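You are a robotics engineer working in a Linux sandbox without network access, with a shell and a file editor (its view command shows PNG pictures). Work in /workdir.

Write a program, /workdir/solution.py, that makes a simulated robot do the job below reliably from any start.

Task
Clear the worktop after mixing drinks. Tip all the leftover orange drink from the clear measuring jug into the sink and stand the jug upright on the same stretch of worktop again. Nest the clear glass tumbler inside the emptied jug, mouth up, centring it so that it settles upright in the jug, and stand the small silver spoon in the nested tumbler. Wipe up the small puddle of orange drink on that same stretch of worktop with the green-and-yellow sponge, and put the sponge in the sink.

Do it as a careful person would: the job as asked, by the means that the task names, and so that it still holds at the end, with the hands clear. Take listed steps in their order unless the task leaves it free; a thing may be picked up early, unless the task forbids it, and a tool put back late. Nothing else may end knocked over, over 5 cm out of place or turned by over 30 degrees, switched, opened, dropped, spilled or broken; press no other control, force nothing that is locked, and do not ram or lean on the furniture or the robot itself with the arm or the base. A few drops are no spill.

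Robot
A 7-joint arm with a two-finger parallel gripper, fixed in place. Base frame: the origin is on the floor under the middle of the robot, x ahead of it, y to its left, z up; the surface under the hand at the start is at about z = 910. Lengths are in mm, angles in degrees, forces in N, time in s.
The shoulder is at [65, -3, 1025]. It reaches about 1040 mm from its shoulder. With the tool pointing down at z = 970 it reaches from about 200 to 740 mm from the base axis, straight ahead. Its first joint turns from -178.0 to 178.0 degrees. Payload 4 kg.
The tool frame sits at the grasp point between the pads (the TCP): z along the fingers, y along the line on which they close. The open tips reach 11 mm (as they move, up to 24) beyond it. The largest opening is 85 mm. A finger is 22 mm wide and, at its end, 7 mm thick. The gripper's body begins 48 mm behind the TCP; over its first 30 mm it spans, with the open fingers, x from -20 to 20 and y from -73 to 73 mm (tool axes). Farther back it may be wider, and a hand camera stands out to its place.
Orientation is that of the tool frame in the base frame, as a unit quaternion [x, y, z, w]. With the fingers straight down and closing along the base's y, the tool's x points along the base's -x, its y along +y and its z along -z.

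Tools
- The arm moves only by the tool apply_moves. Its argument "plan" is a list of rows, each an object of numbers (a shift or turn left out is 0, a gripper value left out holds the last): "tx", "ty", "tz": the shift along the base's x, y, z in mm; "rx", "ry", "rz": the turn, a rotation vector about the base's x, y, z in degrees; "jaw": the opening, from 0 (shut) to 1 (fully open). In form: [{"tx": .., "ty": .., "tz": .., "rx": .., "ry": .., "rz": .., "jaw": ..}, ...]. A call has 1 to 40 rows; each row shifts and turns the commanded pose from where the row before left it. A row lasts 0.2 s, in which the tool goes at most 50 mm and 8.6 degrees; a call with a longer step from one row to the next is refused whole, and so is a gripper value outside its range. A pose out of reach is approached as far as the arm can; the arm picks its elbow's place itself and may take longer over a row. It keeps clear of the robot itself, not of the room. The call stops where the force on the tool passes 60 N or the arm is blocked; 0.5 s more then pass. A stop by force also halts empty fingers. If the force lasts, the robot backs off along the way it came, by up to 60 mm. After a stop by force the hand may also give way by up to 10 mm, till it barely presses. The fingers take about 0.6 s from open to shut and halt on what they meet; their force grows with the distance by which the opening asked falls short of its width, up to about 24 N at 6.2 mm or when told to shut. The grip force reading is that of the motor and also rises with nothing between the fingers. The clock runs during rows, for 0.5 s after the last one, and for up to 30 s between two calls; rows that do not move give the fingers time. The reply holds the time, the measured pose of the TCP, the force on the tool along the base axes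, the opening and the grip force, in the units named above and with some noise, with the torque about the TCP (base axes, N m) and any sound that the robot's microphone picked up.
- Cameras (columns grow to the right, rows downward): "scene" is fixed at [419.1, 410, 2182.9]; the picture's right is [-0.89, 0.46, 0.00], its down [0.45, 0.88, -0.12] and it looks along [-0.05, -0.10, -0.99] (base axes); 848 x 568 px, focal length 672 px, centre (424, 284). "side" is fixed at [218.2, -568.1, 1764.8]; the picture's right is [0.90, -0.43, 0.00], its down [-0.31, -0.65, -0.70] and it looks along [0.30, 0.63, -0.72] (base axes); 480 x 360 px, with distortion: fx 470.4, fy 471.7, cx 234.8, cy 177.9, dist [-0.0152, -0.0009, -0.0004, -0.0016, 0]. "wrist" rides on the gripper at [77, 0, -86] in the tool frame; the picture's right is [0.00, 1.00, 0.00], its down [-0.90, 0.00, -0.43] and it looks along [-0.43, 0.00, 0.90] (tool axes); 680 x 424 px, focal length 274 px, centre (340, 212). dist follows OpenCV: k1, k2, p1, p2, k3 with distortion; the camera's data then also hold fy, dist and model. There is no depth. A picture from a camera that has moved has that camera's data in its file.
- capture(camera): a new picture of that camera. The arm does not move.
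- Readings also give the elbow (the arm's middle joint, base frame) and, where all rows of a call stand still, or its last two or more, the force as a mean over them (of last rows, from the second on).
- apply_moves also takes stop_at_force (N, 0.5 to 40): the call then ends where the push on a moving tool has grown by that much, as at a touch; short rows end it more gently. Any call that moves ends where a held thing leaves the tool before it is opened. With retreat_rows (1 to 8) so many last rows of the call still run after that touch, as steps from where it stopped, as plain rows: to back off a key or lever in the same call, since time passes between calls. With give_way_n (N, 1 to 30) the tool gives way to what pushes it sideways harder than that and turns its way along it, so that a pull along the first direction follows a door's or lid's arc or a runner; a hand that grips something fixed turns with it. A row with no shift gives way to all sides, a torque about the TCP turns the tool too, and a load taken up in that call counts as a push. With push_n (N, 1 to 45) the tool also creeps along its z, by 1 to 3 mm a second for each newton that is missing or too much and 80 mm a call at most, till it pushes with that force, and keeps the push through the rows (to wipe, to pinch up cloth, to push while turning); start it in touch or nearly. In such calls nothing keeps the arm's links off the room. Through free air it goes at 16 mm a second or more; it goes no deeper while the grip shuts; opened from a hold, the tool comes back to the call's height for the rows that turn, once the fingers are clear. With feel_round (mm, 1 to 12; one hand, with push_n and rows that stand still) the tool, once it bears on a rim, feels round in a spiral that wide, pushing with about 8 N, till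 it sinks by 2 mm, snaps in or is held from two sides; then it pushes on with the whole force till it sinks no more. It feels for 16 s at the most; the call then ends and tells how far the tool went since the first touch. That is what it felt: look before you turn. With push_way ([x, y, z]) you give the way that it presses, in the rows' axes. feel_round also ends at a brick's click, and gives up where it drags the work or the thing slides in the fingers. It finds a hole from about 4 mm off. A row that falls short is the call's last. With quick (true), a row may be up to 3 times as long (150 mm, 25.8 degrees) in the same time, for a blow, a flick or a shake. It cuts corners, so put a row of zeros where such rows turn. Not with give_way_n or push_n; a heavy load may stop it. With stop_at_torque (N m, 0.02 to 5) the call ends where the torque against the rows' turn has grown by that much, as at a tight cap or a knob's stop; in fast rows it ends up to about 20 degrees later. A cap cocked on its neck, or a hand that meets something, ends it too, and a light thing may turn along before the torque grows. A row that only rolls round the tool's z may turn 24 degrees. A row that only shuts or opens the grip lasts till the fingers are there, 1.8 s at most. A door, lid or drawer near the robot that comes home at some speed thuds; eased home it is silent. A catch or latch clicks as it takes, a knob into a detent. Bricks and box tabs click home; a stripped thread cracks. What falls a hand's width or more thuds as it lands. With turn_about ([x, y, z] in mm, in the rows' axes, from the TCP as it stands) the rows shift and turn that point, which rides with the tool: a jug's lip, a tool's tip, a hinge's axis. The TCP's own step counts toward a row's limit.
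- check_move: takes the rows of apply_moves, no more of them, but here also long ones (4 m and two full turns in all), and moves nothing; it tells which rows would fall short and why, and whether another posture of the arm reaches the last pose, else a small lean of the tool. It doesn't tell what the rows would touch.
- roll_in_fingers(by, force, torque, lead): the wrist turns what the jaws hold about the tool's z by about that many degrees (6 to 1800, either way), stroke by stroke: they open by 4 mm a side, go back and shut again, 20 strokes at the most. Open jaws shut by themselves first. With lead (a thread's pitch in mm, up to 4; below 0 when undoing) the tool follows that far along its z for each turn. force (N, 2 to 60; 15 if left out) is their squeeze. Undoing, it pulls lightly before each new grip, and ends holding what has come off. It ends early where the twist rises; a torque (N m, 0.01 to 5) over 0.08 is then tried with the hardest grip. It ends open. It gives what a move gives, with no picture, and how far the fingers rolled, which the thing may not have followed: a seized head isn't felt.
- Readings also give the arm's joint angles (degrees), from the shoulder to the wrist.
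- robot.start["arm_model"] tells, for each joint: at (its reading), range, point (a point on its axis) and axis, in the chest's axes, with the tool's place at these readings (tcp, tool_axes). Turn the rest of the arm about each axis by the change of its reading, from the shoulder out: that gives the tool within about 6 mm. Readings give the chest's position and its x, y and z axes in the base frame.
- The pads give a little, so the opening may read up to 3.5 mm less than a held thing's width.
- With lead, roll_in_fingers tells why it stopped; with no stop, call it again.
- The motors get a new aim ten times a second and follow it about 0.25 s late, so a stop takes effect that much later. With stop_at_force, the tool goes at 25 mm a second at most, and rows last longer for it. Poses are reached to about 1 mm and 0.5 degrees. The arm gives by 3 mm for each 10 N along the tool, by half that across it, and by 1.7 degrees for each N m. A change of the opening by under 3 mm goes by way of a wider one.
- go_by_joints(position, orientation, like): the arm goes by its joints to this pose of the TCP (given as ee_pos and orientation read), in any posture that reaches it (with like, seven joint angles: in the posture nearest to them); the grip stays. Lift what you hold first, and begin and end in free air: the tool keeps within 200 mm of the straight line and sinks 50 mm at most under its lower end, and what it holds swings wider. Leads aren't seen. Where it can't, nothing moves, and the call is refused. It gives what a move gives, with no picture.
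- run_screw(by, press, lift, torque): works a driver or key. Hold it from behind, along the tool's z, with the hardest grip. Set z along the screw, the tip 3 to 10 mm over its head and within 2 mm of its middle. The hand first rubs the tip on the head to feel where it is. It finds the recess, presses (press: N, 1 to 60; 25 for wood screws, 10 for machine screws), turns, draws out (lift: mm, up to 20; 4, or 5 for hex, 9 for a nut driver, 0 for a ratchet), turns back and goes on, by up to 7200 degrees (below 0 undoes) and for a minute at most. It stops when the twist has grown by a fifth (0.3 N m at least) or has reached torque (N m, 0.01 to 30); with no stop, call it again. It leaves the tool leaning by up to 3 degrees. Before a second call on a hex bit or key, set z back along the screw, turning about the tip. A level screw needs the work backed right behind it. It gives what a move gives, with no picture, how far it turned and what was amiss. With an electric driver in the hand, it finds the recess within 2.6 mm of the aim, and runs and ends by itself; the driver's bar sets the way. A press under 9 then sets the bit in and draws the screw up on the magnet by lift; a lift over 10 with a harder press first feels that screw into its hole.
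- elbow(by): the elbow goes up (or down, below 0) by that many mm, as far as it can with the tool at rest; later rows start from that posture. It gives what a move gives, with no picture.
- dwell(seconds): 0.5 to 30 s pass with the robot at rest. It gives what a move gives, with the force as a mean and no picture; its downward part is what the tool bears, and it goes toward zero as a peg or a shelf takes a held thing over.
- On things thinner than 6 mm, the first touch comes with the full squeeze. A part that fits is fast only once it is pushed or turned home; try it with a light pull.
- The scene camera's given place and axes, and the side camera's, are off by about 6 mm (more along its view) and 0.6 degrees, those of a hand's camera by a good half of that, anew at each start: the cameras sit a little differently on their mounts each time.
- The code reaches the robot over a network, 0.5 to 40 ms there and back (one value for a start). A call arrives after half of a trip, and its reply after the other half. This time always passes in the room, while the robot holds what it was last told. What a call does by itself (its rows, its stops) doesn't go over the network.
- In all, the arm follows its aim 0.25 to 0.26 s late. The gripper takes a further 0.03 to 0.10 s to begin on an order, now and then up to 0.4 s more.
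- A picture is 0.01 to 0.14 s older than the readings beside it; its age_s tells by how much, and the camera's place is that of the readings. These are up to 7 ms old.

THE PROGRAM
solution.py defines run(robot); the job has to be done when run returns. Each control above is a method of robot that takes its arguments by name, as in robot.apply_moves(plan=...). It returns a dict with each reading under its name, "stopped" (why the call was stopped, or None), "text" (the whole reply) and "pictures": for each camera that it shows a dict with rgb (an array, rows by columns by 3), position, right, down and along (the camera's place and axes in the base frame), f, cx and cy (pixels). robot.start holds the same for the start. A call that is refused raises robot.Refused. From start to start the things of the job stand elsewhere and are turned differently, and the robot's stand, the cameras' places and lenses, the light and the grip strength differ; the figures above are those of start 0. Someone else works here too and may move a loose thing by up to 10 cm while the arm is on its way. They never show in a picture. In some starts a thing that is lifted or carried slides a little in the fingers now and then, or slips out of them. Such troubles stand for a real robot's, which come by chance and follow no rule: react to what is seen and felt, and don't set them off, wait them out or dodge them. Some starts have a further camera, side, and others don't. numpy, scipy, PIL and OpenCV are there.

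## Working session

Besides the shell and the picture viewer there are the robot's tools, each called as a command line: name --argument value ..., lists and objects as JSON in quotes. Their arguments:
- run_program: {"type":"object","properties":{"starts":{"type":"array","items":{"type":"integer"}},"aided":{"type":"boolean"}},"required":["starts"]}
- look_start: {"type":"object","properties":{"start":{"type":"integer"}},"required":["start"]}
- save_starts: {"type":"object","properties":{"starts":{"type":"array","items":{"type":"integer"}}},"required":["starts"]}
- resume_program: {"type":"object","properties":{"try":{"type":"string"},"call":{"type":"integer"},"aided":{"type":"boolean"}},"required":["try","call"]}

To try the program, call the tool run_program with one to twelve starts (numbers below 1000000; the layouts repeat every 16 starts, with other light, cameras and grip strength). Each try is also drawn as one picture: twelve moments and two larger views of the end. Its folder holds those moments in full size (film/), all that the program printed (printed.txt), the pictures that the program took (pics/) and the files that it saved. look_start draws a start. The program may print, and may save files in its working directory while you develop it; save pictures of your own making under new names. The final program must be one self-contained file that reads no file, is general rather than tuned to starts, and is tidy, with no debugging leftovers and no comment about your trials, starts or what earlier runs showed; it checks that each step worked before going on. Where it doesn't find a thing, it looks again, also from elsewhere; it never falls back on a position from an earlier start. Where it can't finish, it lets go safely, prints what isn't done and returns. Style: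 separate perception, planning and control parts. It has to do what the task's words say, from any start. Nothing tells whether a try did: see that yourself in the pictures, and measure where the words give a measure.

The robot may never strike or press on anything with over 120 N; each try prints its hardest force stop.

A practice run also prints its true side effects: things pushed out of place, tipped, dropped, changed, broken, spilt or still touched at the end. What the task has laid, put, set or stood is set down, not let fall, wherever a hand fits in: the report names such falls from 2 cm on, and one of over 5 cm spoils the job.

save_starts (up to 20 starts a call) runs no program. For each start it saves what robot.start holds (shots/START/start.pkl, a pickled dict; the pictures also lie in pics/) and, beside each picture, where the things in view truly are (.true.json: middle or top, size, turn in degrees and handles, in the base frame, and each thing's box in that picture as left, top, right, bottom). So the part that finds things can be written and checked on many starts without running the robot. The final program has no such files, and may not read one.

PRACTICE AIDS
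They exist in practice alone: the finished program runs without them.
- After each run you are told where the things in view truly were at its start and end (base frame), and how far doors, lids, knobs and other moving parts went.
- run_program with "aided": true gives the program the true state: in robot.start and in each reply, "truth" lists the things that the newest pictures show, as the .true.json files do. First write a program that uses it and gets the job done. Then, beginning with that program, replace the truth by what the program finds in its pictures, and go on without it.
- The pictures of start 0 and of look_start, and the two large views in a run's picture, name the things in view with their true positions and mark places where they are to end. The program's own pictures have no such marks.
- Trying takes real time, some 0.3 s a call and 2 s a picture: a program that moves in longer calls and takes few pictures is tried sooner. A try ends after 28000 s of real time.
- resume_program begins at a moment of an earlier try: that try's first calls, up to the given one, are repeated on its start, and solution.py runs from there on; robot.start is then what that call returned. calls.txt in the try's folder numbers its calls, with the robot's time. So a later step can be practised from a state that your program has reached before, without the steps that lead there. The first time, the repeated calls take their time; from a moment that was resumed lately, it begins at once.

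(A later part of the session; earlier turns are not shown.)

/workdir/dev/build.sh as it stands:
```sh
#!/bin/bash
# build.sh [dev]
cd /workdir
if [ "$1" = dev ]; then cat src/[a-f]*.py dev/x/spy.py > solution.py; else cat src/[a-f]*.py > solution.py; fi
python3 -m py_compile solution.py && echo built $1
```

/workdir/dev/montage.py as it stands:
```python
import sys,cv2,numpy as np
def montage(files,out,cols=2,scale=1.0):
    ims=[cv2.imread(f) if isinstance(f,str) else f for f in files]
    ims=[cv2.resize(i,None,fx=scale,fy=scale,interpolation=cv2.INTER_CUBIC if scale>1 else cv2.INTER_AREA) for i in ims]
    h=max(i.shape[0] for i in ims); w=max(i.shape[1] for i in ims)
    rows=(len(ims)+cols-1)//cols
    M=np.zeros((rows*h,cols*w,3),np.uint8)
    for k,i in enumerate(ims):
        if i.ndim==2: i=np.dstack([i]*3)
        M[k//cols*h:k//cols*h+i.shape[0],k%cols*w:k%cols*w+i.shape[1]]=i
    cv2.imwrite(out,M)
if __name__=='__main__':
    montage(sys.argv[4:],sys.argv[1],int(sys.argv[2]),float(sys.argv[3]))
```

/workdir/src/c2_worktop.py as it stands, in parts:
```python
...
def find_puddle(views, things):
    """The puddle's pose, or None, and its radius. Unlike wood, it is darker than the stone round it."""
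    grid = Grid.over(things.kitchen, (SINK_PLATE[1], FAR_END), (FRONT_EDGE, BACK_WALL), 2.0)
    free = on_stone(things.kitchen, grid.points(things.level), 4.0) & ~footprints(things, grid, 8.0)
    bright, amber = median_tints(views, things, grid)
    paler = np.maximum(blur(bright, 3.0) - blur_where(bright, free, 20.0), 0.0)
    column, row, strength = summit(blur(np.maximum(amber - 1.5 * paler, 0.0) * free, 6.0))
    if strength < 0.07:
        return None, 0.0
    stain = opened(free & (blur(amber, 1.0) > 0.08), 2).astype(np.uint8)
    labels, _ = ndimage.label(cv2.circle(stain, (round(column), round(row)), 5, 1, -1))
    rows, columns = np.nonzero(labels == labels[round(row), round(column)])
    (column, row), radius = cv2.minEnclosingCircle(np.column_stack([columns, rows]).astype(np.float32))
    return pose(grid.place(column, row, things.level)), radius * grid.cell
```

```bash
cd /workdir && cat src/d_steps.py
```

```text
OPENINGS = {"jug": 34.0, "tumbler": FULLY_OPEN, "spoon": 30.0, "sponge": FULLY_OPEN}     # on the way in
TUMBLER_BITE = 14.0                 # how far the fingertips reach down the tumbler when it is nested
SPOON_TIP = np.array([SPOON_LENGTH / 2, 0.0, 8.0])
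SPONGE_SQUEEZE = 44.0
POUR_ANGLE = 108.0
CLEAR_HEIGHT = 230.0                # over everything on the worktop
HOPELESS = 10.0                     # the badness of a step that has no plan
STANDOFF = 60.0                     # the hand stops this far from a thing for a last look


def backed_off(tools, distance):
    """The tool drawn back from a grasp, half along its fingers and half upward."""
    return pose(unit(UP - tools[..., :3, 2]) * distance) @ tools


def jug_grasps():
    """Pinches of the rim, clear of the spout and the handle, leaning along the rim; and their costs."""
    around, side, tilt = combinations([s * a for a in range(60, 151, 15) for s in (-1, 1)], [-90, 90],
                                      [0.0, 15.0, 30.0, 40.0])
    grasps = spin(z=around) @ shift(JUG_RIM - 1.6, 0, JUG_HEIGHT) @ spin(y=JUG_FLARE) @ shift(z=tilt / 5.0 - 22.0) \
        @ hand_down(side, tilt) @ shift(z=-8.0)
    return grasps, 0.25 * (tilt / 40.0) ** 2 + 0.2 * ((np.abs(around) - 130.0) / 70.0) ** 2


def tumbler_grasps(tilts=(0.0, 10.0), bite=TUMBLER_BITE):
    """Across the rim, from above or leaning."""
    yaw, tilt = combinations(np.arange(0, 360, 10.0), tilts)
    return shift(z=TUMBLER_HEIGHT) @ hand_down(yaw, tilt) @ shift(z=bite - fingertip(2 * TUMBLER_RIM)), tilt / 60.0


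def spoon_grasps(tilts=(0.0, 10.0, 20.0), hold=-40.0):
    """Across the handle where it has risen off the worktop, which the fingertips' lowest corner touches."""
    side, tilt, roll, skew = combinations([0.0, 180.0], tilts, [0.0, -7.0, 7.0, -14.0, 14.0], [0.0, -10.0, 10.0])
    low = 11.0 * np.abs(np.sin(np.radians(tilt))) + 10.0 * np.abs(np.sin(np.radians(roll)))
    grasps = shift(x=hold, z=low) @ spin(x=roll) @ spin(z=skew) @ spin(y=-tilt) @ hand_down(side) \
        @ shift(z=-fingertip(OPENINGS["spoon"]))
    return grasps, 0.3 * ((tilt - 7.0) / 15.0) ** 2 + (roll / 14.0) ** 2 + np.abs(skew) / 30.0


def sponge_grasps():
    """Across its width, with a good part of it left under the fingertips."""
    side, tilt, roll, skew = combinations([0.0, 180.0], [0.0, 10.0, 20.0, 30.0, 40.0, 48.0],
                                          [0.0, -8.0, 8.0], [0.0, -10.0, 10.0, -18.0, 18.0])
    low = 11.0 * np.sin(np.radians(tilt)) + 30.0 * np.abs(np.sin(np.radians(roll)))
    grasps = shift(z=9.0 + low) @ spin(x=roll) @ hand_down(side + skew, tilt) @ shift(z=-fingertip(SPONGE_SQUEEZE))
    return grasps, (tilt / 50.0) ** 2 + np.abs(roll) / 16.0 + (skew / 20.0) ** 2


def gather(picks):
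    """Last poses, grasps, last postures and badnesses of some picks, as arrays."""
    return [np.array(column) for column in zip(*[(p.path[-1], p.grasp, p.joints[-1], p.badness) for p in picks])]


class Planner:
    """Chooses views, grasps and paths. The path of a pick is: standoff, grasp, then the lift."""

    def __init__(self, start):
        self.kinematics = Kinematics(start)

    def judge(self, things, opening, load=None, without=(), **options):
        return Judge(self.kinematics, Room(things, (load, *without)), opening, load, **options)

    def outward(self, point):
        return bearing(np.asarray(point) - self.kinematics.shoulder)

    def reach(self, point):
        return np.linalg.norm((np.asarray(point) - self.kinematics.shoulder)[..., :2], axis=-1)

    # ---- Looking and travelling

    def view(self, things, load, grasp, target, distance, roll=0.0, lean=0.0, high=6.0, aside=0.0):
        """A pose from which the hand camera sees the target, `high` degrees over the picture's middle
        and `aside` of it. The line of sight leans outward by about `lean`; the picture's top is
        about `roll` from outward."""
        leans, rolls, more = combinations(np.arange(-30, 51, 5.0), np.arange(-90, 91, 15.0), [0.0, 50.0, 100.0])
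        tools = pose(target) @ spin(z=self.outward(target)) @ spin(y=-leans) @ shift(z=distance + more) \
            @ spin(z=rolls) @ spin(x=aside) @ hand_down(0.0, CAMERA_PITCH - high) @ pose(-CAMERA_ON_TOOL)
        cost = np.abs(leans - lean) / 60.0 + np.abs(rolls - roll) / 300.0 + more / 150.0
        return self.judge(things, FULLY_OPEN, load, load_on_worktop=False).best(chain(tools), cost, grasp=grasp)[0]

    def way_up(self, things, tool, posture, opening):
        """Up over everything, drawing the empty hand in as far as the arm's reach asks."""
        draw, rise = np.arange(0.0, 241.0, 60.0), max(things.level + CLEAR_HEIGHT - tool[2, 3], 0.0)
        tops = pose(rise * UP - draw[:, None] * heading(self.outward(tool[:3, 3]))) @ tool
        return self.judge(things, opening).best(between(tool, tops, 4), draw / 300.0, posture)[0]

    def route(self, things, start, goal, opening, load=None, grasp=np.eye(4)):
        """Postures, not far apart, that lead from one posture to another clear of the room."""
        kinematics, judge = self.kinematics, self.judge(things, opening, load, load_on_worktop=False)
        ends = kinematics.frames(np.stack([start, goal]))[2]
        up, back = combinations([0.0, 70.0, 140.0, 210.0], [0.0, 80.0, 160.0, 240.0])
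        offsets = up[:, None] * UP - back[:, None] * heading(self.outward(ends[:, :3, 3]))[:, None]
        raised = np.broadcast_to(np.stack([start, goal])[:, None], (2, len(up), 7))
        for part in (0.33, 0.67, 1.0):
            raised = kinematics.track(raised, pose(part * offsets) @ ends[:, None], 3)
        first, second = combinations(np.arange(len(up)), np.arange(len(up)))
        stops = np.stack(np.broadcast_arrays(start, raised[0, first], raised[1, second], goal), 1)
        legs = [a[:, None] + np.linspace(0, 1, n)[:, None] * (b - a)[:, None]
                for a, b, n in zip(np.moveaxis(stops, 1, 0), np.moveaxis(stops, 1, 0)[1:], (4, 14, 4))]
        q = np.concatenate(legs, 1)
        gap = np.minimum(*judge.gaps(q, np.broadcast_to(grasp, (len(q), 4, 4))))
        wanted = np.clip(min(gap[0, 0], gap[0, -1]) - 3.0, 5.0, 35.0)
        detour = (up + back)[first] + (up + back)[second] + 60.0 * (first > 0) + 60.0 * (second > 0)
        badness = detour + 60.0 * np.maximum(wanted - gap.min(-1), 0.0)
        usable = (gap.min(-1) > min(gap[0, 0] - 1.0, 3.0)) \
            & (np.minimum(stops - kinematics.low, kinematics.high - stops)[:, 1:3].min((1, 2)) > 0.5)
        if not usable.any():
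            raise NoPlan("no clear route")
        k = np.argmin(np.where(usable, badness, np.inf))
        stops = stops[k, [True, first[k] > 0, second[k] > 0, True]]
        return [a + t * (b - a) for a, b in zip(stops, stops[1:])
                for t in np.linspace(0, 1, int(np.abs(b - a).max() / 55.0) + 2)[1:]]

    # ---- Taking things

    def picks(self, things, name, grasps, cost, lift, count):
        if getattr(things, name) is None:
            raise NoPlan(f"the {name} is missing")
        tools = getattr(things, name) @ grasps
        inward = -heading(self.outward(tools[:, :3, 3]))
        paths = chain(backed_off(tools, STANDOFF), tools, shift(z=15.0) @ tools, pose(lift * (UP + 0.3 * inward)) @ tools)
        return self.judge(things, OPENINGS[name], without=[name]).best(paths, cost, grasp=grasps, count=count)

    def jug_picks(self, things):
        """Good picks of the jug that differ from one another."""
        grasps, cost = jug_grasps()
        k, rise, draw = combinations(np.arange(len(grasps)), [45.0, 125.0], [0.0, 50.0, 100.0, 160.0])
        tools = things.jug @ grasps[k]
        lifted = pose(rise[:, None] * UP - draw[:, None] * heading(self.outward(things.jug[:3, 3]))) @ tools
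        clear = shift(z=20.0) @ tools
        paths = chain(backed_off(tools, 0.9 * STANDOFF), tools, clear, between(clear, lifted, 3))
        distinct = {}
        for pick in self.judge(things, OPENINGS["jug"], "jug").best(
                paths, cost[k] + draw / 800.0 + rise / 600.0, grasp=grasps[k], count=150):
            distinct.setdefault((k[pick.index], rise[pick.index]), pick)
        return list(distinct.values())[:36]

    def pick_for_use(self, things, name):
        """The pick that suits the thing's step best; its badness takes in that of the step."""
        if name == "jug":
            picks, use = self.jug_picks(things), self.pour
        elif name == "tumbler":
            picks, use = self.picks(things, name, *tumbler_grasps(), 25.0, 16), self.nest
        elif name == "spoon":
            picks, use = self.picks(things, name, *spoon_grasps(), 70.0, 12), self.stand
        else:
            picks, use = self.picks(things, name, *sponge_grasps(), 60.0, 10), self.wipe
        plan = use(things, *gather(picks))
        return replace(picks[plan.index], badness=plan.badness)

    def picks_to_fetch(self, things, name):
        """Picks that need only serve to bring the thing to a better place."""
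        if name == "jug":
            return self.jug_picks(things)[:6]
        if name == "tumbler":
            return self.picks(things, name, *tumbler_grasps((0.0, 10.0, 20.0, 30.0, 37.0, 45.0), 22.0), 30.0, 3)
        if name == "spoon":
            return self.picks(things, name, *spoon_grasps(np.arange(-30.0, 41.0, 10.0), 0.0), 40.0, 3)
        raise NoPlan(f"the {name} is out of reach")

    def pick(self, things, name, patience):
        """The pick for a thing's step; or, where that is worse than `patience` or cannot be had, a
        pick to fetch it first. Tells which of the two it is."""
        direct = None
        with suppress(NoPlan):
            direct = self.pick_for_use(things, name)
        if direct is None or direct.badness > patience:
            with suppress(NoPlan):
                for pick in self.picks_to_fetch(things, name):
                    with suppress(NoPlan):
                        plan = self.bring_near(things, name, pick.path[-1], pick.grasp, pick.joints[-1])
                        if plan.badness + pick.badness < (direct.badness if direct else HOPELESS):
                            return pick, False
        if direct is None:
            raise NoPlan(f"the hand cannot get at the {name}")
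        return direct, True

    # ---- Setting things down

    def places(self, things, name, space):
        """Poses on the worktop for a thing, within easy reach and out of the way; and their costs."""
        x, y, across = combinations(np.arange(SINK_PLATE[1] + 60.0, FAR_END - 60.0, 20.0),
                                    np.arange(FRONT_EDGE + 65.0, BACK_WALL - 60.0, 20.0),
                                    [-120.0, -90.0, -60.0, 60.0, 90.0, 120.0] if name == "jug" else range(0, 360, 30))
        spots = apply(things.kitchen, np.stack([x, y, 0 * x], -1))
        near = self.reach(spots) < 640.0
        spots, across = spots[near], across[near]
        places, posts = pose(spots) @ spin(z=self.outward(spots) + across), np.array(POSTS[name], float)
        centres = apply(places, posts[:, :1] * [1, 0, 0])
        local = apply(inverse(things.kitchen), centres)
        inside = (np.minimum(local[..., 1] - FRONT_EDGE, local[..., 0] - SINK_PLATE[1] + 25.0) - posts[:, 1]).min(-1)
        beside = Room(things, [name]).gap(centres + 5.0 * UP, posts[:, 1], worktop=False)
        dry = np.full(len(places), 99.0)
        if things.puddle is not None:
            dry = (np.linalg.norm(centres - things.puddle[:3, 3], axis=-1) - posts[:, 1]).min(-1) - things.puddle_radius
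        out = np.linalg.norm(centres[:, :, None, :2] - space[:, :2], axis=-1) - posts[:, 1:2]
        above = np.maximum(space[:, 2] - things.level - posts[:, 2:], 0.0)
        free = (np.hypot(np.maximum(out, 0.0), above) - space[:, 3]).min((1, 2), initial=99.0)
        cost = sum(np.maximum(1.0 - room, 0.0) ** 2 for room in (free / 35.0, beside / 55.0, inside / 60.0, dry / 35.0)) \
            + (np.maximum(self.reach(spots) - 500.0, 0) / 110.0) ** 2
        cost = np.where((inside > 20.0) & (beside > 10.0) & (dry > 8.0), cost, np.inf)
        keep = np.argsort(cost)[:min(np.isfinite(cost).sum(), 400)]
        return places[keep], cost[keep]

    def set_down(self, things, name, tool, grasp, posture, space, outlook):
        """The way of a held thing to a place that leaves a good outlook; the last pose stands it there."""
        places, cost = self.places(things, name, space)
        held = tool @ inverse(grasp)
        k, way, rise, draw = combinations(np.arange(len(places)), [-360.0, 0.0, 360.0], [40.0, 125.0, 175.0], [0.0, 80.0])
        swing = wrap(bearing(places[k, :3, 0]) - bearing(held[:3, 0])) + way
        keep = (np.abs(swing) < 270.0) & ((rise > 100.0) | (draw == 0.0))
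        k, swing, rise, draw = k[keep], swing[keep], rise[keep], draw[keep]
        start = pose(at_height(held[:3, 3], things.level) + rise[:, None] * UP
                     - draw[:, None] * heading(self.outward(held[:3, 3]))) @ spin(z=bearing(held[:3, 0]))
        travel = carry(start, places[k, :3, 3] + rise[:, None] * UP, swing, 8)
        paths = chain(start, travel, shift(z=20.0) @ places[k], places[k]) @ grasp
        cost = cost[k] + np.abs(swing) / 900.0 + rise / 600.0 + draw / 800.0
        judge, plans = self.judge(things, OPENINGS[name], name), []
        for group in sorted(set(zip(rise, draw))):
            among = np.flatnonzero((rise == group[0]) & (draw == group[1]))
            with suppress(NoPlan):
                plans += judge.best(paths[among], cost[among], posture, grasp, count=40)
        rated = []
        for plan in sorted(plans, key=lambda plan: plan.badness):
            if len(rated) == 10 or any(other.badness < plan.badness + 0.6 for other in rated):
                break
            if all(np.abs(other.path[-1] - plan.path[-1])[:3].dot([50, 50, 0, 1]).max() > 50.0 for other in rated):
                then = replace(things, **{name: plan.path[-1] @ inverse(grasp)})
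                rated.append(replace(plan, badness=plan.badness + outlook(then)))
        if not rated:
            raise NoPlan(f"no place for the {name}")
        return min(rated, key=lambda plan: plan.badness)

    def effort(self, things, name, may_fetch=False):
        """How hard the step with this thing will be."""
        with suppress(NoPlan):
            return self.pick_for_use(things, name).badness
        with suppress(NoPlan):
            if may_fetch:
                return 1.5 + self.picks_to_fetch(things, name)[0].badness
        return HOPELESS

    def outlook(self, things):
        """How hard the later steps will be with the jug where it is."""
        nested = replace(things, tumbler=None, nested=np.eye(4))
        return (self.effort(things, "tumbler", True) if things.nested is None else 0.0) \
            + self.effort(nested, "spoon", True) + self.effort(nested, "sponge")

    def bring_near(self, things, name, tool, grasp, posture):
        """To where the thing can be taken anew for its step."""
        return self.set_down(things, name, tool, grasp, posture, np.zeros((0, 4)), lambda then: self.effort(then, name))

    def stand_jug(self, things, name, tool, grasp, posture):
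        """To where the tumbler and the spoon go in well, and the jug is not in the hand's way."""
        bare, space = replace(things, jug=None), [np.zeros((0, 4))]
        if things.puddle is not None:
            space.append(np.append(things.puddle[:3, 3] + 100.0 * UP, things.puddle_radius + 70.0)[None])
        for other, grasps in (("tumbler", tumbler_grasps()), ("spoon", spoon_grasps()), ("sponge", sponge_grasps())):
            with suppress(NoPlan):
                posture_there = self.picks(bare, other, *grasps, 40.0, 1)[0].joints[1]
                space.append(np.column_stack(self.judge(bare, OPENINGS[other]).body(posture_there)[:2]))
        return self.set_down(things, name, tool, grasp, posture, np.concatenate(space), self.outlook)

    # ---- The steps. Each takes ways of holding its thing, as `gather` gives them, and returns the
    # ---- best plan; the plan's index tells which of these ways it starts from.

    def pour(self, things, tools, grasps, postures, cost):
        """Ten poses lead over the sink; the rest tip the jug about its spout."""
        k, swing, x, height = combinations(np.arange(len(tools)), np.arange(-240, 241, 15.0), [10.0, 95.0], [55.0, 100.0])
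        jugs = (tools @ inverse(grasps))[k]
        yaw = bearing(jugs[:, :3, 0]) + swing
        lip = apply(things.kitchen, np.stack([x, 0 * x - 50.0, height], -1)) - 25.0 * heading(yaw)
        high = lip * [1, 1, 0] + (jugs[:, 2, 3] + JUG_HEIGHT)[:, None] * UP
        angles = np.linspace(0.0, POUR_ANGLE, 9)[1:]
        lips = high[:, None] + np.minimum(angles / 65.0, 1.0)[:, None] * (lip - high)[:, None]
        tipping = pose(lips) @ spin(z=yaw)[:, None] @ spin(y=angles) @ shift(-JUG_SPOUT, 0.0, -JUG_HEIGHT)
        travel = carry(pose(jugs[:, :3, 3]) @ spin(z=yaw - swing), high - JUG_SPOUT * heading(yaw) - JUG_HEIGHT * UP, swing, 10)
        plan = self.judge(things, 6.0, "jug", load_on_worktop=False).best(
            chain(travel, tipping) @ grasps[k][:, None], cost[k] + np.abs(swing) / 900.0 + height / 400.0,
            postures[k], grasps[k])[0]
        return replace(plan, index=k[plan.index])

    def nest(self, things, tools, grasps, postures, cost):
        """Nine poses lead up and over the jug; the rest down into it, a finger on the spout's side."""
        k, side, way, draw, lean = combinations(np.arange(len(tools)), [-90.0, 90.0], [-360.0, 0.0, 360.0],
                                                [0.0, 70.0, 140.0], [0.0, 10.0])
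        swing = wrap(bearing(things.jug[:3, 0]) + side - bearing(np.cross(UP, tools[k, :3, 1]))) + way
        keep = np.abs(swing) < 200.0
        k, swing, draw, lean = k[keep], swing[keep], draw[keep], lean[keep]
        held, height = tools[k] @ inverse(grasps[k]), things.level + JUG_HEIGHT + 22.0
        raised = pose(held[:, :3, 3] * [1, 1, 0] + height * UP - draw[:, None] * heading(self.outward(held[:, :3, 3]))) \
            @ spin(z=bearing(held[:, :3, 0]))
        travel = carry(raised, at_height(things.jug[:3, 3], height), swing, 6)
        down = between(travel[:, -1], shift(z=things.level + JUG_FLOOR + 40.0 - height) @ travel[:, -1], 4)
        rims = chain(between(held, raised, 3), travel, down) @ shift(z=TUMBLER_HEIGHT)
        share = np.array([0.33, 0.67] + [1.0] * 7 + [0.7, 0.35, 0.0, 0.0])
        rims[..., :3, :3] = turn((lean[:, None] * share)[..., None] * heading(self.outward(rims[..., :3, 3]) - 90.0)) \
            @ rims[..., :3, :3]
        paths = rims @ shift(z=-TUMBLER_HEIGHT) @ grasps[k][:, None]
        cost = cost[k] + np.abs(swing) / 600.0 + draw / 800.0 + lean / 25.0
        # The descent into the jug is close by design; only the way there must keep clear of it.
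        outside = self.judge(things, FULLY_OPEN, "tumbler").best(paths[:, :9], cost, postures[k], grasps[k], count=40)
        chosen = [plan.index for plan in outside]
        plan = self.judge(things, FULLY_OPEN, without=["jug", "tumbler"]).best(
            paths[chosen], [plan.badness for plan in outside], postures[k][chosen], grasps[k][chosen])[0]
        return replace(plan, index=k[chosen[plan.index]])

    def stand(self, things, tools, grasps, postures, cost):
        """The spoon, bowl down and leaning away from the hand, from over the jug to the tumbler's floor."""
        k, yaw, lean = combinations(np.arange(len(grasps)), np.arange(0, 360, 15.0), [8.0, 14.0, 20.0])
        floor = at_height((things.jug @ things.nested)[:3, 3], things.level + JUG_FLOOR + TUMBLER_FLOOR)
        standing = pose(floor) @ spin(z=yaw) @ shift(x=0.6 * lean) @ spin(y=90.0 - lean) @ pose(-SPOON_TIP) @ grasps[k]
        entering = pose(TUMBLER_HEIGHT * UP - 0.5 * lean[:, None] * heading(yaw)) @ standing
        paths = chain(shift(z=JUG_HEIGHT + 10.0 - TUMBLER_HEIGHT) @ entering, entering, between(entering, standing, 2))
        wall = [(*point[:2], 3.0, JUG_HEIGHT) for point in apply(things.jug, JUG_RIM * heading(np.arange(0, 360, 15.0)))]
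        wall += [(*apply(things.jug, [x, 0, 0])[:2], radius, top) for x, radius, top in POSTS["jug"][1:]]
        judge = self.judge(replace(things, bystanders=things.bystanders + wall), OPENINGS["spoon"], without=["spoon", "jug"])
        plan = judge.best(paths, cost[k] + (20.0 - lean) / 60.0, grasp=grasps[k])[0]
        return replace(plan, index=k[plan.index])

    def wipe(self, things, tools, grasps, postures, cost):
        """The sponge over the puddle, on it, and at the ends of two strokes that cross there."""
        if things.puddle is None:
            raise NoPlan("the puddle is missing")
        k, yaw = combinations(np.arange(len(grasps)), np.arange(0, 360, 15.0))
        middle, half = pose(things.puddle[:3, 3]) @ spin(z=yaw), things.puddle_radius + 15.0
        ends = [middle @ shift(x, y) for x, y in ((0.0, half), (0.0, -half), (half - 15.0, 0.0), (15.0 - half, 0.0))]
        paths = chain(shift(z=90.0) @ middle, middle, *ends) @ grasps[k][:, None]
        turning = np.abs(self.kinematics.elbow_up(paths[:, 0])[0] - postures[k]).max(-1)
        plan = self.judge(things, SPONGE_SQUEEZE, "sponge").best(paths, cost[k] + turning / 1500.0, grasp=grasps[k])[0]
        return replace(plan, index=k[plan.index])

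    def into_sink(self, things, grasp, posture):
        """The sponge from over the sink down to its floor, beside the drain."""
        x, y, yaw = combinations([-110.0, -60.0, 0.0, 60.0, 110.0], [-70.0, -35.0, 0.0, 35.0], np.arange(0, 360, 15.0))
        lying = things.kitchen @ shift(x, y, -SINK_DEPTH) @ spin(z=yaw) @ grasp
        above = shift(z=SINK_DEPTH + 70.0) @ lying
        cost = np.maximum(1 - np.hypot(x, y) / 100.0, 0) ** 2 + np.hypot(x - 80.0, y + 35.0) / 1500.0 \
            + np.abs(self.kinematics.elbow_up(above)[0] - posture).max(-1) / 1500.0
        return self.judge(things, FULLY_OPEN, "sponge").best(chain(above, between(above, lying, 5)), cost, grasp=grasp)[0]
```

```bash
cd /workdir && cat src/d_planning.py dev/x/spy.py
```

```text
# =============================================================================================
# Planning
# =============================================================================================

class Kinematics:
    """The arm's joints, from the model that the robot gives. Leading shapes broadcast."""

    def __init__(self, start):
        model = start["arm_model"]
        chest = pose(start["chest position"], np.array(start["chest axes"]).T)
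        self.axes = unit(np.array(model["axis"]) @ chest[:3, :3].T)
        self.points = apply(chest, model["point"])
        self.given = np.array(model["at"])
        self.low, self.high = np.array(model["range"]).T
        self.tool = pose(apply(chest, model["tcp"]), Rotation.from_quat(start["orientation"]).as_matrix())
        _, points, tool = self.frames(np.zeros(7))
        self.shoulder = at_height(points[0], points[1, 2])
        self.upper, self.fore, self.hand = np.diff([*points[[1, 3, 5], 2], tool[2, 3]])

    def frames(self, q):
        """The joints' axes, a point on each, and the tool's pose."""
        turns = turn((q - self.given)[..., None] * self.axes)
        links = pose(self.points - np.einsum("...ij,...j->...i", turns, self.points), turns)
        chain, axes, points = np.eye(4), [], []
        for j in range(7):
            chain = chain @ links[..., j, :, :]
            axes.append(chain[..., :3, :3] @ self.axes[j])
            points.append(chain[..., :3, :3] @ self.points[j] + chain[..., :3, 3])
        return np.stack(axes, -2), np.stack(points, -2), chain @ self.tool

    def track(self, q, goal, rounds=2):
        """The posture that the arm slides into from q when its tool is led to a nearby pose."""
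        for _ in range(rounds):
            axes, points, tool = self.frames(q)
            error = np.concatenate([(goal[..., :3, 3] - tool[..., :3, 3]) / 300.0, np.radians(
                turn_vector(goal[..., :3, :3] @ np.swapaxes(tool[..., :3, :3], -1, -2)))], -1)
            jacobian = np.concatenate([np.cross(axes, tool[..., None, :3, 3] - points) / 300.0, axes], -1)
            normal = np.swapaxes(jacobian, -1, -2) @ jacobian + 1e-3 * np.eye(6)
            q = q + np.degrees((jacobian @ np.linalg.solve(normal, error[..., None]))[..., 0])
        return q

    def elbow_up(self, goal):
        """The posture for a pose with the elbow straight up, and how far the pose is within reach."""
        wrist = goal[..., :3, 3] - self.hand * goal[..., :3, 2] - self.shoulder
        span = np.linalg.norm(wrist, axis=-1)
        bend = np.arccos(np.clip((span ** 2 - self.upper ** 2 - self.fore ** 2) / (2 * self.upper * self.fore),
                                 -0.99, 0.99))
        lean = np.arccos(wrist[..., 2] / span) \
            - np.arctan2(self.fore * np.sin(bend), self.upper + self.fore * np.cos(bend))
        forearm = spin(z=bearing(wrist)) @ spin(y=np.degrees(lean + bend))
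        r = (inverse(forearm) @ goal @ spin(z=180.0))[..., :3, :3]
        q = np.stack([np.radians(bearing(wrist)), lean, 0 * lean, bend, -np.arctan2(r[..., 1, 2], r[..., 0, 2]),
                      np.arccos(np.clip(r[..., 2, 2], -1, 1)), -np.arctan2(r[..., 2, 1], -r[..., 2, 0])], -1)
        q = np.degrees(q)
        flipped = np.abs(q[..., 4]) > 135.0
        q[..., 4:] = np.where(flipped[..., None], wrap(q[..., 4:] * [1, -1, 1] + [180, 0, 180]), q[..., 4:])
        return q, self.upper + self.fore - span

    def ease(self, q):
        """1 or more where every joint is well off its ends and the arm off its singular postures."""
        to_ends = np.minimum(q - self.low, self.high - q)
        room = (to_ends - [5, 5, 5, 6, 6, 1, 6]) / [15, 15, 15, 16, 20, 6, 20]
        return np.minimum(room.min(-1), 0.25 + np.abs(q[..., 5]) / 20.0)


def hand_balls(opening):
    """Balls (x, y, z, radius) in the tool frame that cover the hand: its pads, and the rest."""
    tip, half = fingertip(opening), opening / 2
    pads = [(x, s * (half + 3.5), tip - back, 5.5) for x in (-6, 6) for s in (-1, 1) for back in (5, 24)]
    rest = [ball for s in (-1, 1) for ball in (
        (0, s * (half + 18), tip - 52, 15), (0, s * 58, -75, 16), (0, s * 20, -70, 22), (62, s * 25, -152, 26))]
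    rest += [(75, 0, -92, 20), (-46, 0, -105, 24), (0, 0, -105, 40), (0, 0, -150, 44), (0, 0, -200, 46),
             (0, 0, -255, 46), (0, 0, -309, 58)]
    return np.array(pads, float), np.array(rest, float)


class Room:
    """What must not be hit, in the kitchen frame: the walls, the worktop with the sink's bowl,
    and upright posts (x, y, radius, bottom, top) for the tap and the loose things."""

    def __init__(self, things, without=()):
        self.to_kitchen = inverse(things.kitchen)
        loose = [(*apply(self.to_kitchen, at_height(post, 0))[:2], post[2], 0, post[3])
                 for post in things.bystanders]
        for name, posts in POSTS.items():
            place = getattr(things, name)
            if place is not None and name not in without:
                loose += [(*apply(self.to_kitchen @ place, [x, 0, 0])[:2], radius, 0, top) for x, radius, top in posts]
        if things.spoon_stands:
            loose.append((*(self.to_kitchen @ things.jug)[:2, 3], SPOON_POST[0], 0, SPOON_POST[1]))
        self.posts = np.array(TAP + loose, np.float32)

    def gap(self, centres, radii, worktop=True):
        """The least free distance of some balls, which are along the last axis but one."""
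        x, y, z = np.moveaxis(apply(self.to_kitchen, centres).astype(np.float32), -1, 0).copy()
        free = np.minimum(BACK_WALL - y, SIDE_WALL - x)
        if worktop:
            inset = np.minimum(SINK_HALF[0] - np.abs(x), SINK_HALF[1] - np.abs(y))
            aside = np.maximum(np.maximum(inset, FRONT_EDGE - y), 0.0)
            over = z - np.where(x < SINK_PLATE[1], 6.0, 0.0)
            free = np.minimum(free, np.where(over > 0, np.hypot(over, aside),
                                             np.where(aside > 0, np.minimum(aside, z + SINK_DEPTH), over)))
        for px, py, radius, bottom, top in self.posts:
            out, above = np.sqrt((x - px) ** 2 + (y - py) ** 2) - radius, np.maximum(z - top, bottom - z)
            free = np.minimum(free, np.sqrt(np.maximum(out, 0) ** 2 + np.maximum(above, 0) ** 2)
                              + np.minimum(np.maximum(out, above), 0))
        return (free - radii).min(-1)


class NoPlan(Exception):
    """No candidate is within reach and clear of the room."""


@dataclass
class Plan:
    path: np.ndarray            # poses of the tool
    joints: np.ndarray          # the posture at each
    badness: float
    index: int                  # which candidate it is
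    grasp: np.ndarray           # the tool's pose in the frame of the thing that it takes or holds


def combinations(*options):
    """One flat array for each option, running through all their combinations."""
    return [grid.ravel() for grid in np.meshgrid(*options, indexing="ij")]


def chain(*parts):
    """Joins single poses (candidates x 4 x 4) and runs of poses into one path for each candidate."""
    parts = [part if part.ndim == 4 else np.reshape(part, (-1, 1, 4, 4)) for part in parts]
    count = max(len(part) for part in parts)
    return np.concatenate([np.broadcast_to(part, (count,) + part.shape[1:]) for part in parts], 1)


def carry(start, position, swing, steps):
    """Poses from `start` straight to a position, turning about the vertical by `swing`, however far."""
    t = np.arange(1, steps + 1) / steps
    origin = start[..., None, :3, 3]
    return pose(origin + t[:, None] * (position[..., None, :] - origin),
                spin(z=t * np.asarray(swing)[..., None])[..., :3, :3] @ start[..., None, :3, :3])


def shortfall(value):
    """Zero along a path whose values all reach 1, and growing as they fall under it."""
    short = np.maximum(1.0 - value, 0.0) ** 2
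    return short.max(-1) + 0.5 * short.mean(-1)


class Judge:
    """Rates candidate paths by following them with the arm's model through the room."""

    def __init__(self, kinematics, room, opening, load=None, load_on_worktop=True):
        self.kinematics, self.room, self.opening = kinematics, room, opening
        self.load, self.load_on_worktop = load, load_on_worktop

    def body(self, q):
        """Balls over the hand, but for its pads, and over the arm; and the tool's poses."""
        _, points, tool = self.kinematics.frames(q)
        rest = hand_balls(self.opening)[1]
        t = np.array([0.25, 0.5, 0.75, 1.0])[:, None]
        forearm = points[..., 5:6, :] + t * (points[..., 3:4, :] - points[..., 5:6, :])
        centres = np.concatenate([apply(tool, rest[:, :3]), forearm], -2)
        return centres, np.concatenate([rest[:, 3], [50, 50, 52, 62]]), tool

    def gaps(self, q, grasp):
        """The free distances of the robot and of its load, which it holds at `grasp`."""
        centres, radii, tool = self.body(q)
        pads = hand_balls(self.opening)[0]
        robot = np.minimum(self.room.gap(centres, radii),
                           self.room.gap(apply(tool, pads[:, :3]), pads[:, 3], worktop=False) + 8.0)
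        if self.load is None:
            return robot, np.full_like(robot, 99.0)
        balls = np.array(BALLS[self.load], float)
        held = apply(tool @ inverse(grasp)[:, None], balls[:, :3])
        return robot, self.room.gap(held, balls[:, 3], worktop=not self.load_on_worktop)

    def rate(self, q, ease, grasp):
        robot, load = self.gaps(q, grasp)
        badness = shortfall(ease) + shortfall(robot / 25.0) + 0.7 * shortfall(load / 25.0)
        return np.where((ease.min(-1) > 0) & (robot.min(-1) > 2.0) & (load.min(-1) > -8.0), badness, np.inf)

    def best(self, paths, cost=0.0, start=None, grasp=np.eye(4), count=1):
        """The best few paths. The arm begins each in the posture `start`, or else elbow up."""
        kinematics = self.kinematics
        cost, grasp = np.broadcast_to(cost, len(paths)), np.broadcast_to(grasp, (len(paths), 4, 4))
        q, reach = kinematics.elbow_up(paths)
        ease = np.where(reach > 1.0, kinematics.ease(q), -1.0)
        rough = cost + shortfall(ease) + (np.abs(np.diff(q, axis=1)) > 90.0).any((1, 2))
        if start is not None:
            start = np.broadcast_to(start, (len(paths), 7))
            ease = np.minimum(ease + 0.3, 1.0)
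        keep = np.argsort(rough)[:600]
        keep = keep[ease[keep].min(-1) > 0]
        if len(keep):
            rough = cost[keep] + self.rate(q[keep], np.maximum(ease[keep], 1e-3), grasp[keep]) \
                + 0.5 * (rough - cost)[keep]
            keep = keep[np.argsort(rough)[:min(np.isfinite(rough).sum(), 60 + 2 * count)]]
        if not len(keep):
            raise NoPlan("nothing within reach")
        now = q[keep, 0] if start is None else start[keep]
        postures = []
        for goal in np.moveaxis(paths[keep], 1, 0):
            now = kinematics.track(now, goal, 4)
            postures.append(now)
        q = np.stack(postures, 1)
        missed = np.abs(kinematics.frames(q)[2] - paths[keep]).max((-1, -2)) > 1.0
        badness = cost[keep] + self.rate(q, np.where(missed, -1.0, kinematics.ease(q)), grasp[keep])
        plans = [Plan(paths[keep[k]], q[k], float(badness[k]), int(keep[k]), grasp[keep[k]])
                 for k in np.argsort(badness)[:count] if np.isfinite(badness[k])]
        if not plans:
            raise NoPlan("no clear way")
        return plans


# ---------------------------------------------------------------- development only
import pickle,time,traceback,sys
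np.set_printoptions(precision=1,suppress=True,linewidth=200)
_out=[None]
def LOG(*a): print(*a,file=_out[0],flush=True)
NAMES={'jug':'measuring jug','tumbler':'tumbler','spoon':'spoon','sponge':'sponge'}
CENTRE={'jug':[-14.3,0,72.5],'tumbler':[0,0,46],'spoon':[0,0,9],'sponge':[0,0,15.5]}
def _tag():
    skip={'f','_tag','command','picture','follow','run','do','attempt','<module>','<listcomp>','w','_run'}
    return '/'.join(fr.name for fr in traceback.extract_stack() if fr.filename==_tag.__code__.co_filename and fr.name not in skip)
class Spy:
    def __init__(s,r): s.r=r; s.start=r.start; s.Refused=r.Refused; s.log=[('start',{},r.start)]; s.T={}; s.note(r.start); s.job=None
    def note(s,rep):
        for a in rep.get('truth') or []:
            o=s.T.get(a['name']); s.T[a['name']]=a
            if o and a['name'] in NAMES.values() and getattr(s,'job',None) and NAMES.get(s.job.arm.held)!=a['name'] and np.linalg.norm(np.subtract(o['centre'],a['centre']))>5:
                LOG('   MOVED',a['name'],o['centre'],'->',a['centre'],'yaw',o.get('yaw'),a.get('yaw'),'tilt',a.get('tilt'))
    def __getattr__(s,n):
        def f(**k):
            t=time.time(); rep=getattr(s.r,n)(**k); arm=s.job.arm; tag=_tag()
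            s.log.append((n,dict(k,tag=tag,held=arm.held,grasp=arm.grasp.copy(),fix=s.job.wrist_fix,things=s.job.things and dict(vars(s.job.things))),rep)); s.note(rep)
            if 'ee_pos' in rep:
                snd=[l[:150] for l in rep['text'].split('\n') if 'sound' in l.lower() or 'heard' in l.lower()]
                LOG(len(s.log)-1,tag,rep['clock'],rep['ee_pos'],'F',rep['contact_force'],'w',rep['grip_width'],rep['grasp_force'],'q',[round(a) for a in rep['joint angles']],(rep['stopped'] or '')[:70],*snd)
            else:
                LOG(len(s.log)-1,tag,k['camera'])
                t=[a for a in rep.get('truth') or [] if a['name']==NAMES.get(arm.held)]
                if t: LOG('   HELD',arm.held,'true centre in tool',apply(inverse(arm.pose),t[0]['centre']),'thought',apply(inverse(arm.grasp),CENTRE[arm.held]),'tilt',t[0].get('tilt'),'w',arm.opening)
            return rep
        return f
def _wrap(name,say):
    f=globals()[name]
    def w(*a,**k):
        t=time.process_time(); r=f(*a,**k)
        try: LOG('   #',name,say(r,*a,**k),'t%.1f'%(time.process_time()-t))
        except Exception as e: LOG('   #',name,'?',repr(e))
        return r
    globals()[name]=w
def _find(r,name,views,*a,**k):
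    t=_spy.T.get(NAMES[name]); e=''
    if t: e='err %s yaw %.0f'%((apply(r[0],CENTRE[name])-t['centre']),wrap(2*(bearing(r[0][:3,0])-t.get('yaw',0)))/2)
    return '%s n%d score %.1f at %s %s'%(name,len(views),r[1],r[0][:2,3],e)
def _hand(r,name,view,tool,grasp):
    d=inverse(r[0])@grasp
    return '%s score %.1f apart %.1f centre %s turn %s'%(name,r[1],apart(inverse(r[0]),inverse(grasp)),apply(inverse(r[0]),CENTRE[name]),turn_vector(d[:3,:3]))
_run=run
class DevJob(Job):
    extra=set()
    def wipe_puddle(self):
        if 'wipe' in self.extra and self.things.puddle is not None:
            self.extra.discard('wipe'); self.take('sponge')
            views=[self.look(self.things.puddle[:3,3],260.0,high=16.0,aside=aside,lean=lean) for aside,lean in((30.,0.),(-30.,10.))]
            puddle_left([view.without(hull("sponge",view.tool@inverse(self.arm.grasp)),9) for view in views],self.things)
        Job.wipe_puddle(self)
    def stand_spoon(self):
        if 'spoon' in self.extra and self.things.nested is not None:
            self.extra.discard('spoon'); standing_spoon([self.look(self.things.jug[:3,3]+100.0*UP,270.0,lean=lean) for lean in(35.,0.)],self.things)
        Job.stand_spoon(self)
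def run(robot):
    global _spy
    _out[0]=open('dev.txt','w'); _spy=Spy(robot); job=_spy.job=DevJob(_spy); job.extra=set(EXTRA); t0=time.time()
    _wrap('find',_find); _wrap('find_in_hand',_hand)
    for n in('drink_left','standing_spoon'): _wrap(n,lambda r,*a:'%.3f'%r)
    _wrap('puddle_left',lambda r,*a:'%.3f'%r); _wrap('find_puddle',lambda r,v,th:r[0] is not None and (apply(inverse(th.kitchen),r[0][:3,3]),round(r[1])))
    _wrap('find_bystanders',lambda r,v,th:(len(r),max(b[3] for b in r)))
    _wrap('calibrate_wrist',lambda r,*a:(r[:3,3],turn_vector(r[:3,:3])))
    real=print
    def both(*a,**k):
        real(*a,**k)
        if not k: LOG('!!!',*a)
    globals()['print']=both
    try: print('undone',job.do(),'clock',job.arm.reading['clock'],'real %.0f'%(time.time()-t0))
    except Exception: print(traceback.format_exc()[-1200:])
    finally: pickle.dump(_spy.log,open('log.pkl','wb'))
EXTRA=('wipe','spoon')
```

```bash
cd /workdir && sed -i 's/if strength < 0.07:/if strength < 0.11:/' src/c2_worktop.py && dev/build.sh dev && cat dev/q5.py && cat dev/lib.py
```

```text
built dev
from lib import *
from multiprocessing import Pool
cv2.setNumThreads(1)
def one(r):
    R=load(r); th=Things(R.K,**{n:truth(R.survey[-1],n) for n in OUTLINES}); Ki=inverse(R.K)
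    grid = Grid.over(R.K, (SINK_PLATE[1], FAR_END), (FRONT_EDGE, BACK_WALL), 2.0); o=[]
    for t in (th,Things(R.K)):
        free = on_stone(R.K, grid.points(910.), 4.0) & ~footprints(t, grid, 8.0)
        bright, amber = median_tints(R.survey, t, grid); paler = np.maximum(blur(bright, 3.0) - blur_where(bright, free, 20.0), 0.0)
        m=blur(np.maximum(amber - 1.5 * paler, 0.0) * free, 6.0); d=np.linalg.norm(apply(Ki,grid.points(910.))-[393,-160,0],axis=-1); o.append('true %.3f false %.3f'%(m[d<30].max(),m[d>50].max()))
    th.puddle,th.puddle_radius=find_puddle(R.survey,th); th.bystanders=find_bystanders(R.survey+[R.scene],th)
    g=Grid.over(R.K,(250,1020),(-330,320),2.); im=np.ascontiguousarray(u8(R.S[0].flatten(g,915)[0]*1.3))
    for x,y,rad,h in th.bystanders+[(*th.puddle[:2,3],th.puddle_radius,0)]: cv2.circle(im,tuple(g.index(np.array([x,y,0])).round().astype(int).tolist()),int(rad/2),(0,255,255) if h<30 else (255,0,255),1)
    return ' '.join([r,*o,str(apply(Ki,th.puddle[:3,3])),'r%.0f'%th.puddle_radius,'n%d top %d'%(len(th.bystanders),max(b[3] for b in th.bystanders))]),im[::-1]
ims=[]
with Pool(2) as P:
    for l,im in P.imap(one,sys.argv[1:] or SURV): print(l,flush=True); ims.append(im)
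show(ims,'a',5,0.85)
import sys,pickle,glob,time,os,json
sys.path.insert(0,'/workdir/dev')
from montage import montage
def DEBUG(*a): print('   #',*a)
for _f in sorted(glob.glob('/workdir/src/[a-f]*.py')): exec(compile(open(_f).read(),_f,'exec'))
np.set_printoptions(precision=1,suppress=True,linewidth=170)
def things(rep): return {a['name']:a for a in rep.get('truth') or []}
def trueK(T):
    sk=T['sink bowl inside']; return pose(at_height(sk['top'],910))@spin(z=sk['yaw'])
def loadlog(d):
    L=pickle.load(open(glob.glob(f'/workdir/runs/{d}*/log.pkl')[0],'rb')); w=85; V=[]; T={}
    for i,(*_,r) in enumerate(L):
        w=r.get('grip_width',w); T={**T,**things(r)}
        for c,p in r.get('pictures',{}).items():
            if c=='side': continue
            v=View(p,min(w,85) if c=='wrist' else None); v.T=T; v.call=i; v.opening=w; V.append(v)
    return L,V
def u8(x): return np.clip(x,0,255).astype(np.uint8)
def bgr(x): return u8(x)[::-1,:,::-1]
def true_things(T,z=910.):
    K=trueK(T); th=Things(K)
    def P(n,dy=0): t=T[n]; return pose(at_height(t['centre'],z))@spin(z=t['yaw']+dy)
    th.jug=P('measuring jug',180)@shift(14); th.tumbler=P('tumbler'); th.spoon=P('spoon')
    c=np.array(T['sponge']['corners']); e=[c[1]-c[0],c[2]-c[1]]; e=max(e,key=lambda a:np.hypot(*a[:2]))
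    th.sponge=pose(at_height(T['sponge']['centre'],z))@spin(z=bearing(e))
    th.puddle=K@shift(392,-160); th.puddle_radius=30.
    th.bystanders=[(*apply(K,[893,48,0])[:2],r,h) for r,h in((60,25),(38,60),(12,127))]+[(*apply(K,[x,212,0])[:2],14 if x<790 else 28,18) for x in range(580,880,35)]
    return th
def loadshot(i):
    s=pickle.load(open(f'/workdir/shots/{i}/start.pkl','rb')); T={}
    for f in glob.glob(f'/workdir/shots/{i}/pics/*.true.json'):
        for t in json.load(open(f))['things']: T.setdefault(t['name'],t)
    return s,T
class Rec: pass
def load(run,recal=False):
    d=sorted(glob.glob(f'/workdir/runs/*{run}/log.pkl'))[-1]; L=pickle.load(open(d,'rb')); R=Rec(); R.L=L; R.V=[]; R.S=[]; R.name=run; w=85; T={}; tool=None
    for i,(n,k,r) in enumerate(L):
        w=r.get('grip_width',w); T={**T,**things(r)}
        if 'ee_pos' in r: tool=pose(r['ee_pos'],Rotation.from_quat(r['orientation']).as_matrix())
        for c,p in r.get('pictures',{}).items():
            if c=='side': continue
            v=View(p,min(w,85) if c=='wrist' else None); v.T=T; v.call=i; v.tag=k.get('tag',''); v.tcp=tool; v.k=k; v.pic=p; v.run=run
            (R.V if c=='wrist' else R.S).append(v)
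    R.tag=lambda *ts:[v for v in R.V if v.tag in ts]
    R.survey=[v for v in R.V if 'survey' in v.tag and 'worktop' not in v.tag][:6]; R.scene=next(v for v in R.S if v.call>R.survey[-1].call); c='/tmp/cal_'+d.split('/')[-2]+'.pkl'
    if recal or not os.path.exists(c):
        K=find_kitchen([R.S[0]]); fix=calibrate_wrist(R.survey,K); K=align_kitchen(R.survey,K); sf=calibrate_scene(R.scene,R.survey,K)
        pickle.dump((K,fix,sf),open(c,'wb'))
    R.K,R.fix,R.sfix=pickle.load(open(c,'rb'))
    for v in R.V: v.correct(R.fix)
    for v in R.S: v.correct(R.sfix)
    return R
RUNS=['start%d'%n for n in (16,17,20,22,24,31)]
def show(ims,name,cols=3,scale=1.0): montage([np.ascontiguousarray(u8(i)[...,::-1]) if i.ndim==3 else cv2.cvtColor(u8(i),cv2.COLOR_GRAY2BGR) for i in ims],f'/workdir/view/{name}.png',cols,scale)
def draw(v,pts,im=None,col=(0,255,255)):
    im=np.ascontiguousarray(u8(v.rgb)) if im is None else im
    for p in v.project(pts).reshape(-1,2):
        if 0<=p[0]<im.shape[1]-1 and 0<=p[1]<im.shape[0]-1: im[int(round(p[1])),int(round(p[0]))]=col
    return im
def truth(v,name):
    n={'jug':'measuring jug'}.get(name,name); t=v.T[n]; c=np.array(t['centre'],float)
    if name=='sponge':
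        k=np.array(t['corners']); e=max([k[1]-k[0],k[2]-k[1]],key=lambda a:np.hypot(*a[:2])); return pose(at_height(c,910))@spin(z=bearing(e))
    p=pose(at_height(c,910))@spin(z=t.get('yaw',0))
    return p@spin(z=180)@shift(14.6) if name=='jug' else p
def err(p,t,name):
    e=inverse(t)@p; a=bearing(e[:3,0]); a=0 if name=='tumbler' else wrap(2*a)/2 if name=='sponge' else a
    return '(%.1f %.1f %.1f°)'%(e[0,3],e[1,3],a)

def loadpics(run):
    """Views from a run's pics folder (works for unaided runs too); opening is taken as 85 unless given."""
    d=sorted(glob.glob(f'/workdir/runs/*{run}'))[-1]; out=[]
    for f in sorted(glob.glob(d+'/pics/*.json')):
        if 'side' in f or 'true' in f: continue
        p=json.load(open(f)); p['rgb']=cv2.imread(f[:-4]+'png')[...,::-1]; v=View(p,85 if 'wrist' in f else None); v.file=f.split('/')[-1][:-5]; v.pic=p; out.append(v)
    return out

SURV=RUNS+['start%d'%n for n in (98,99,100,101,102,103,104,106,107,109,110,111)]
```

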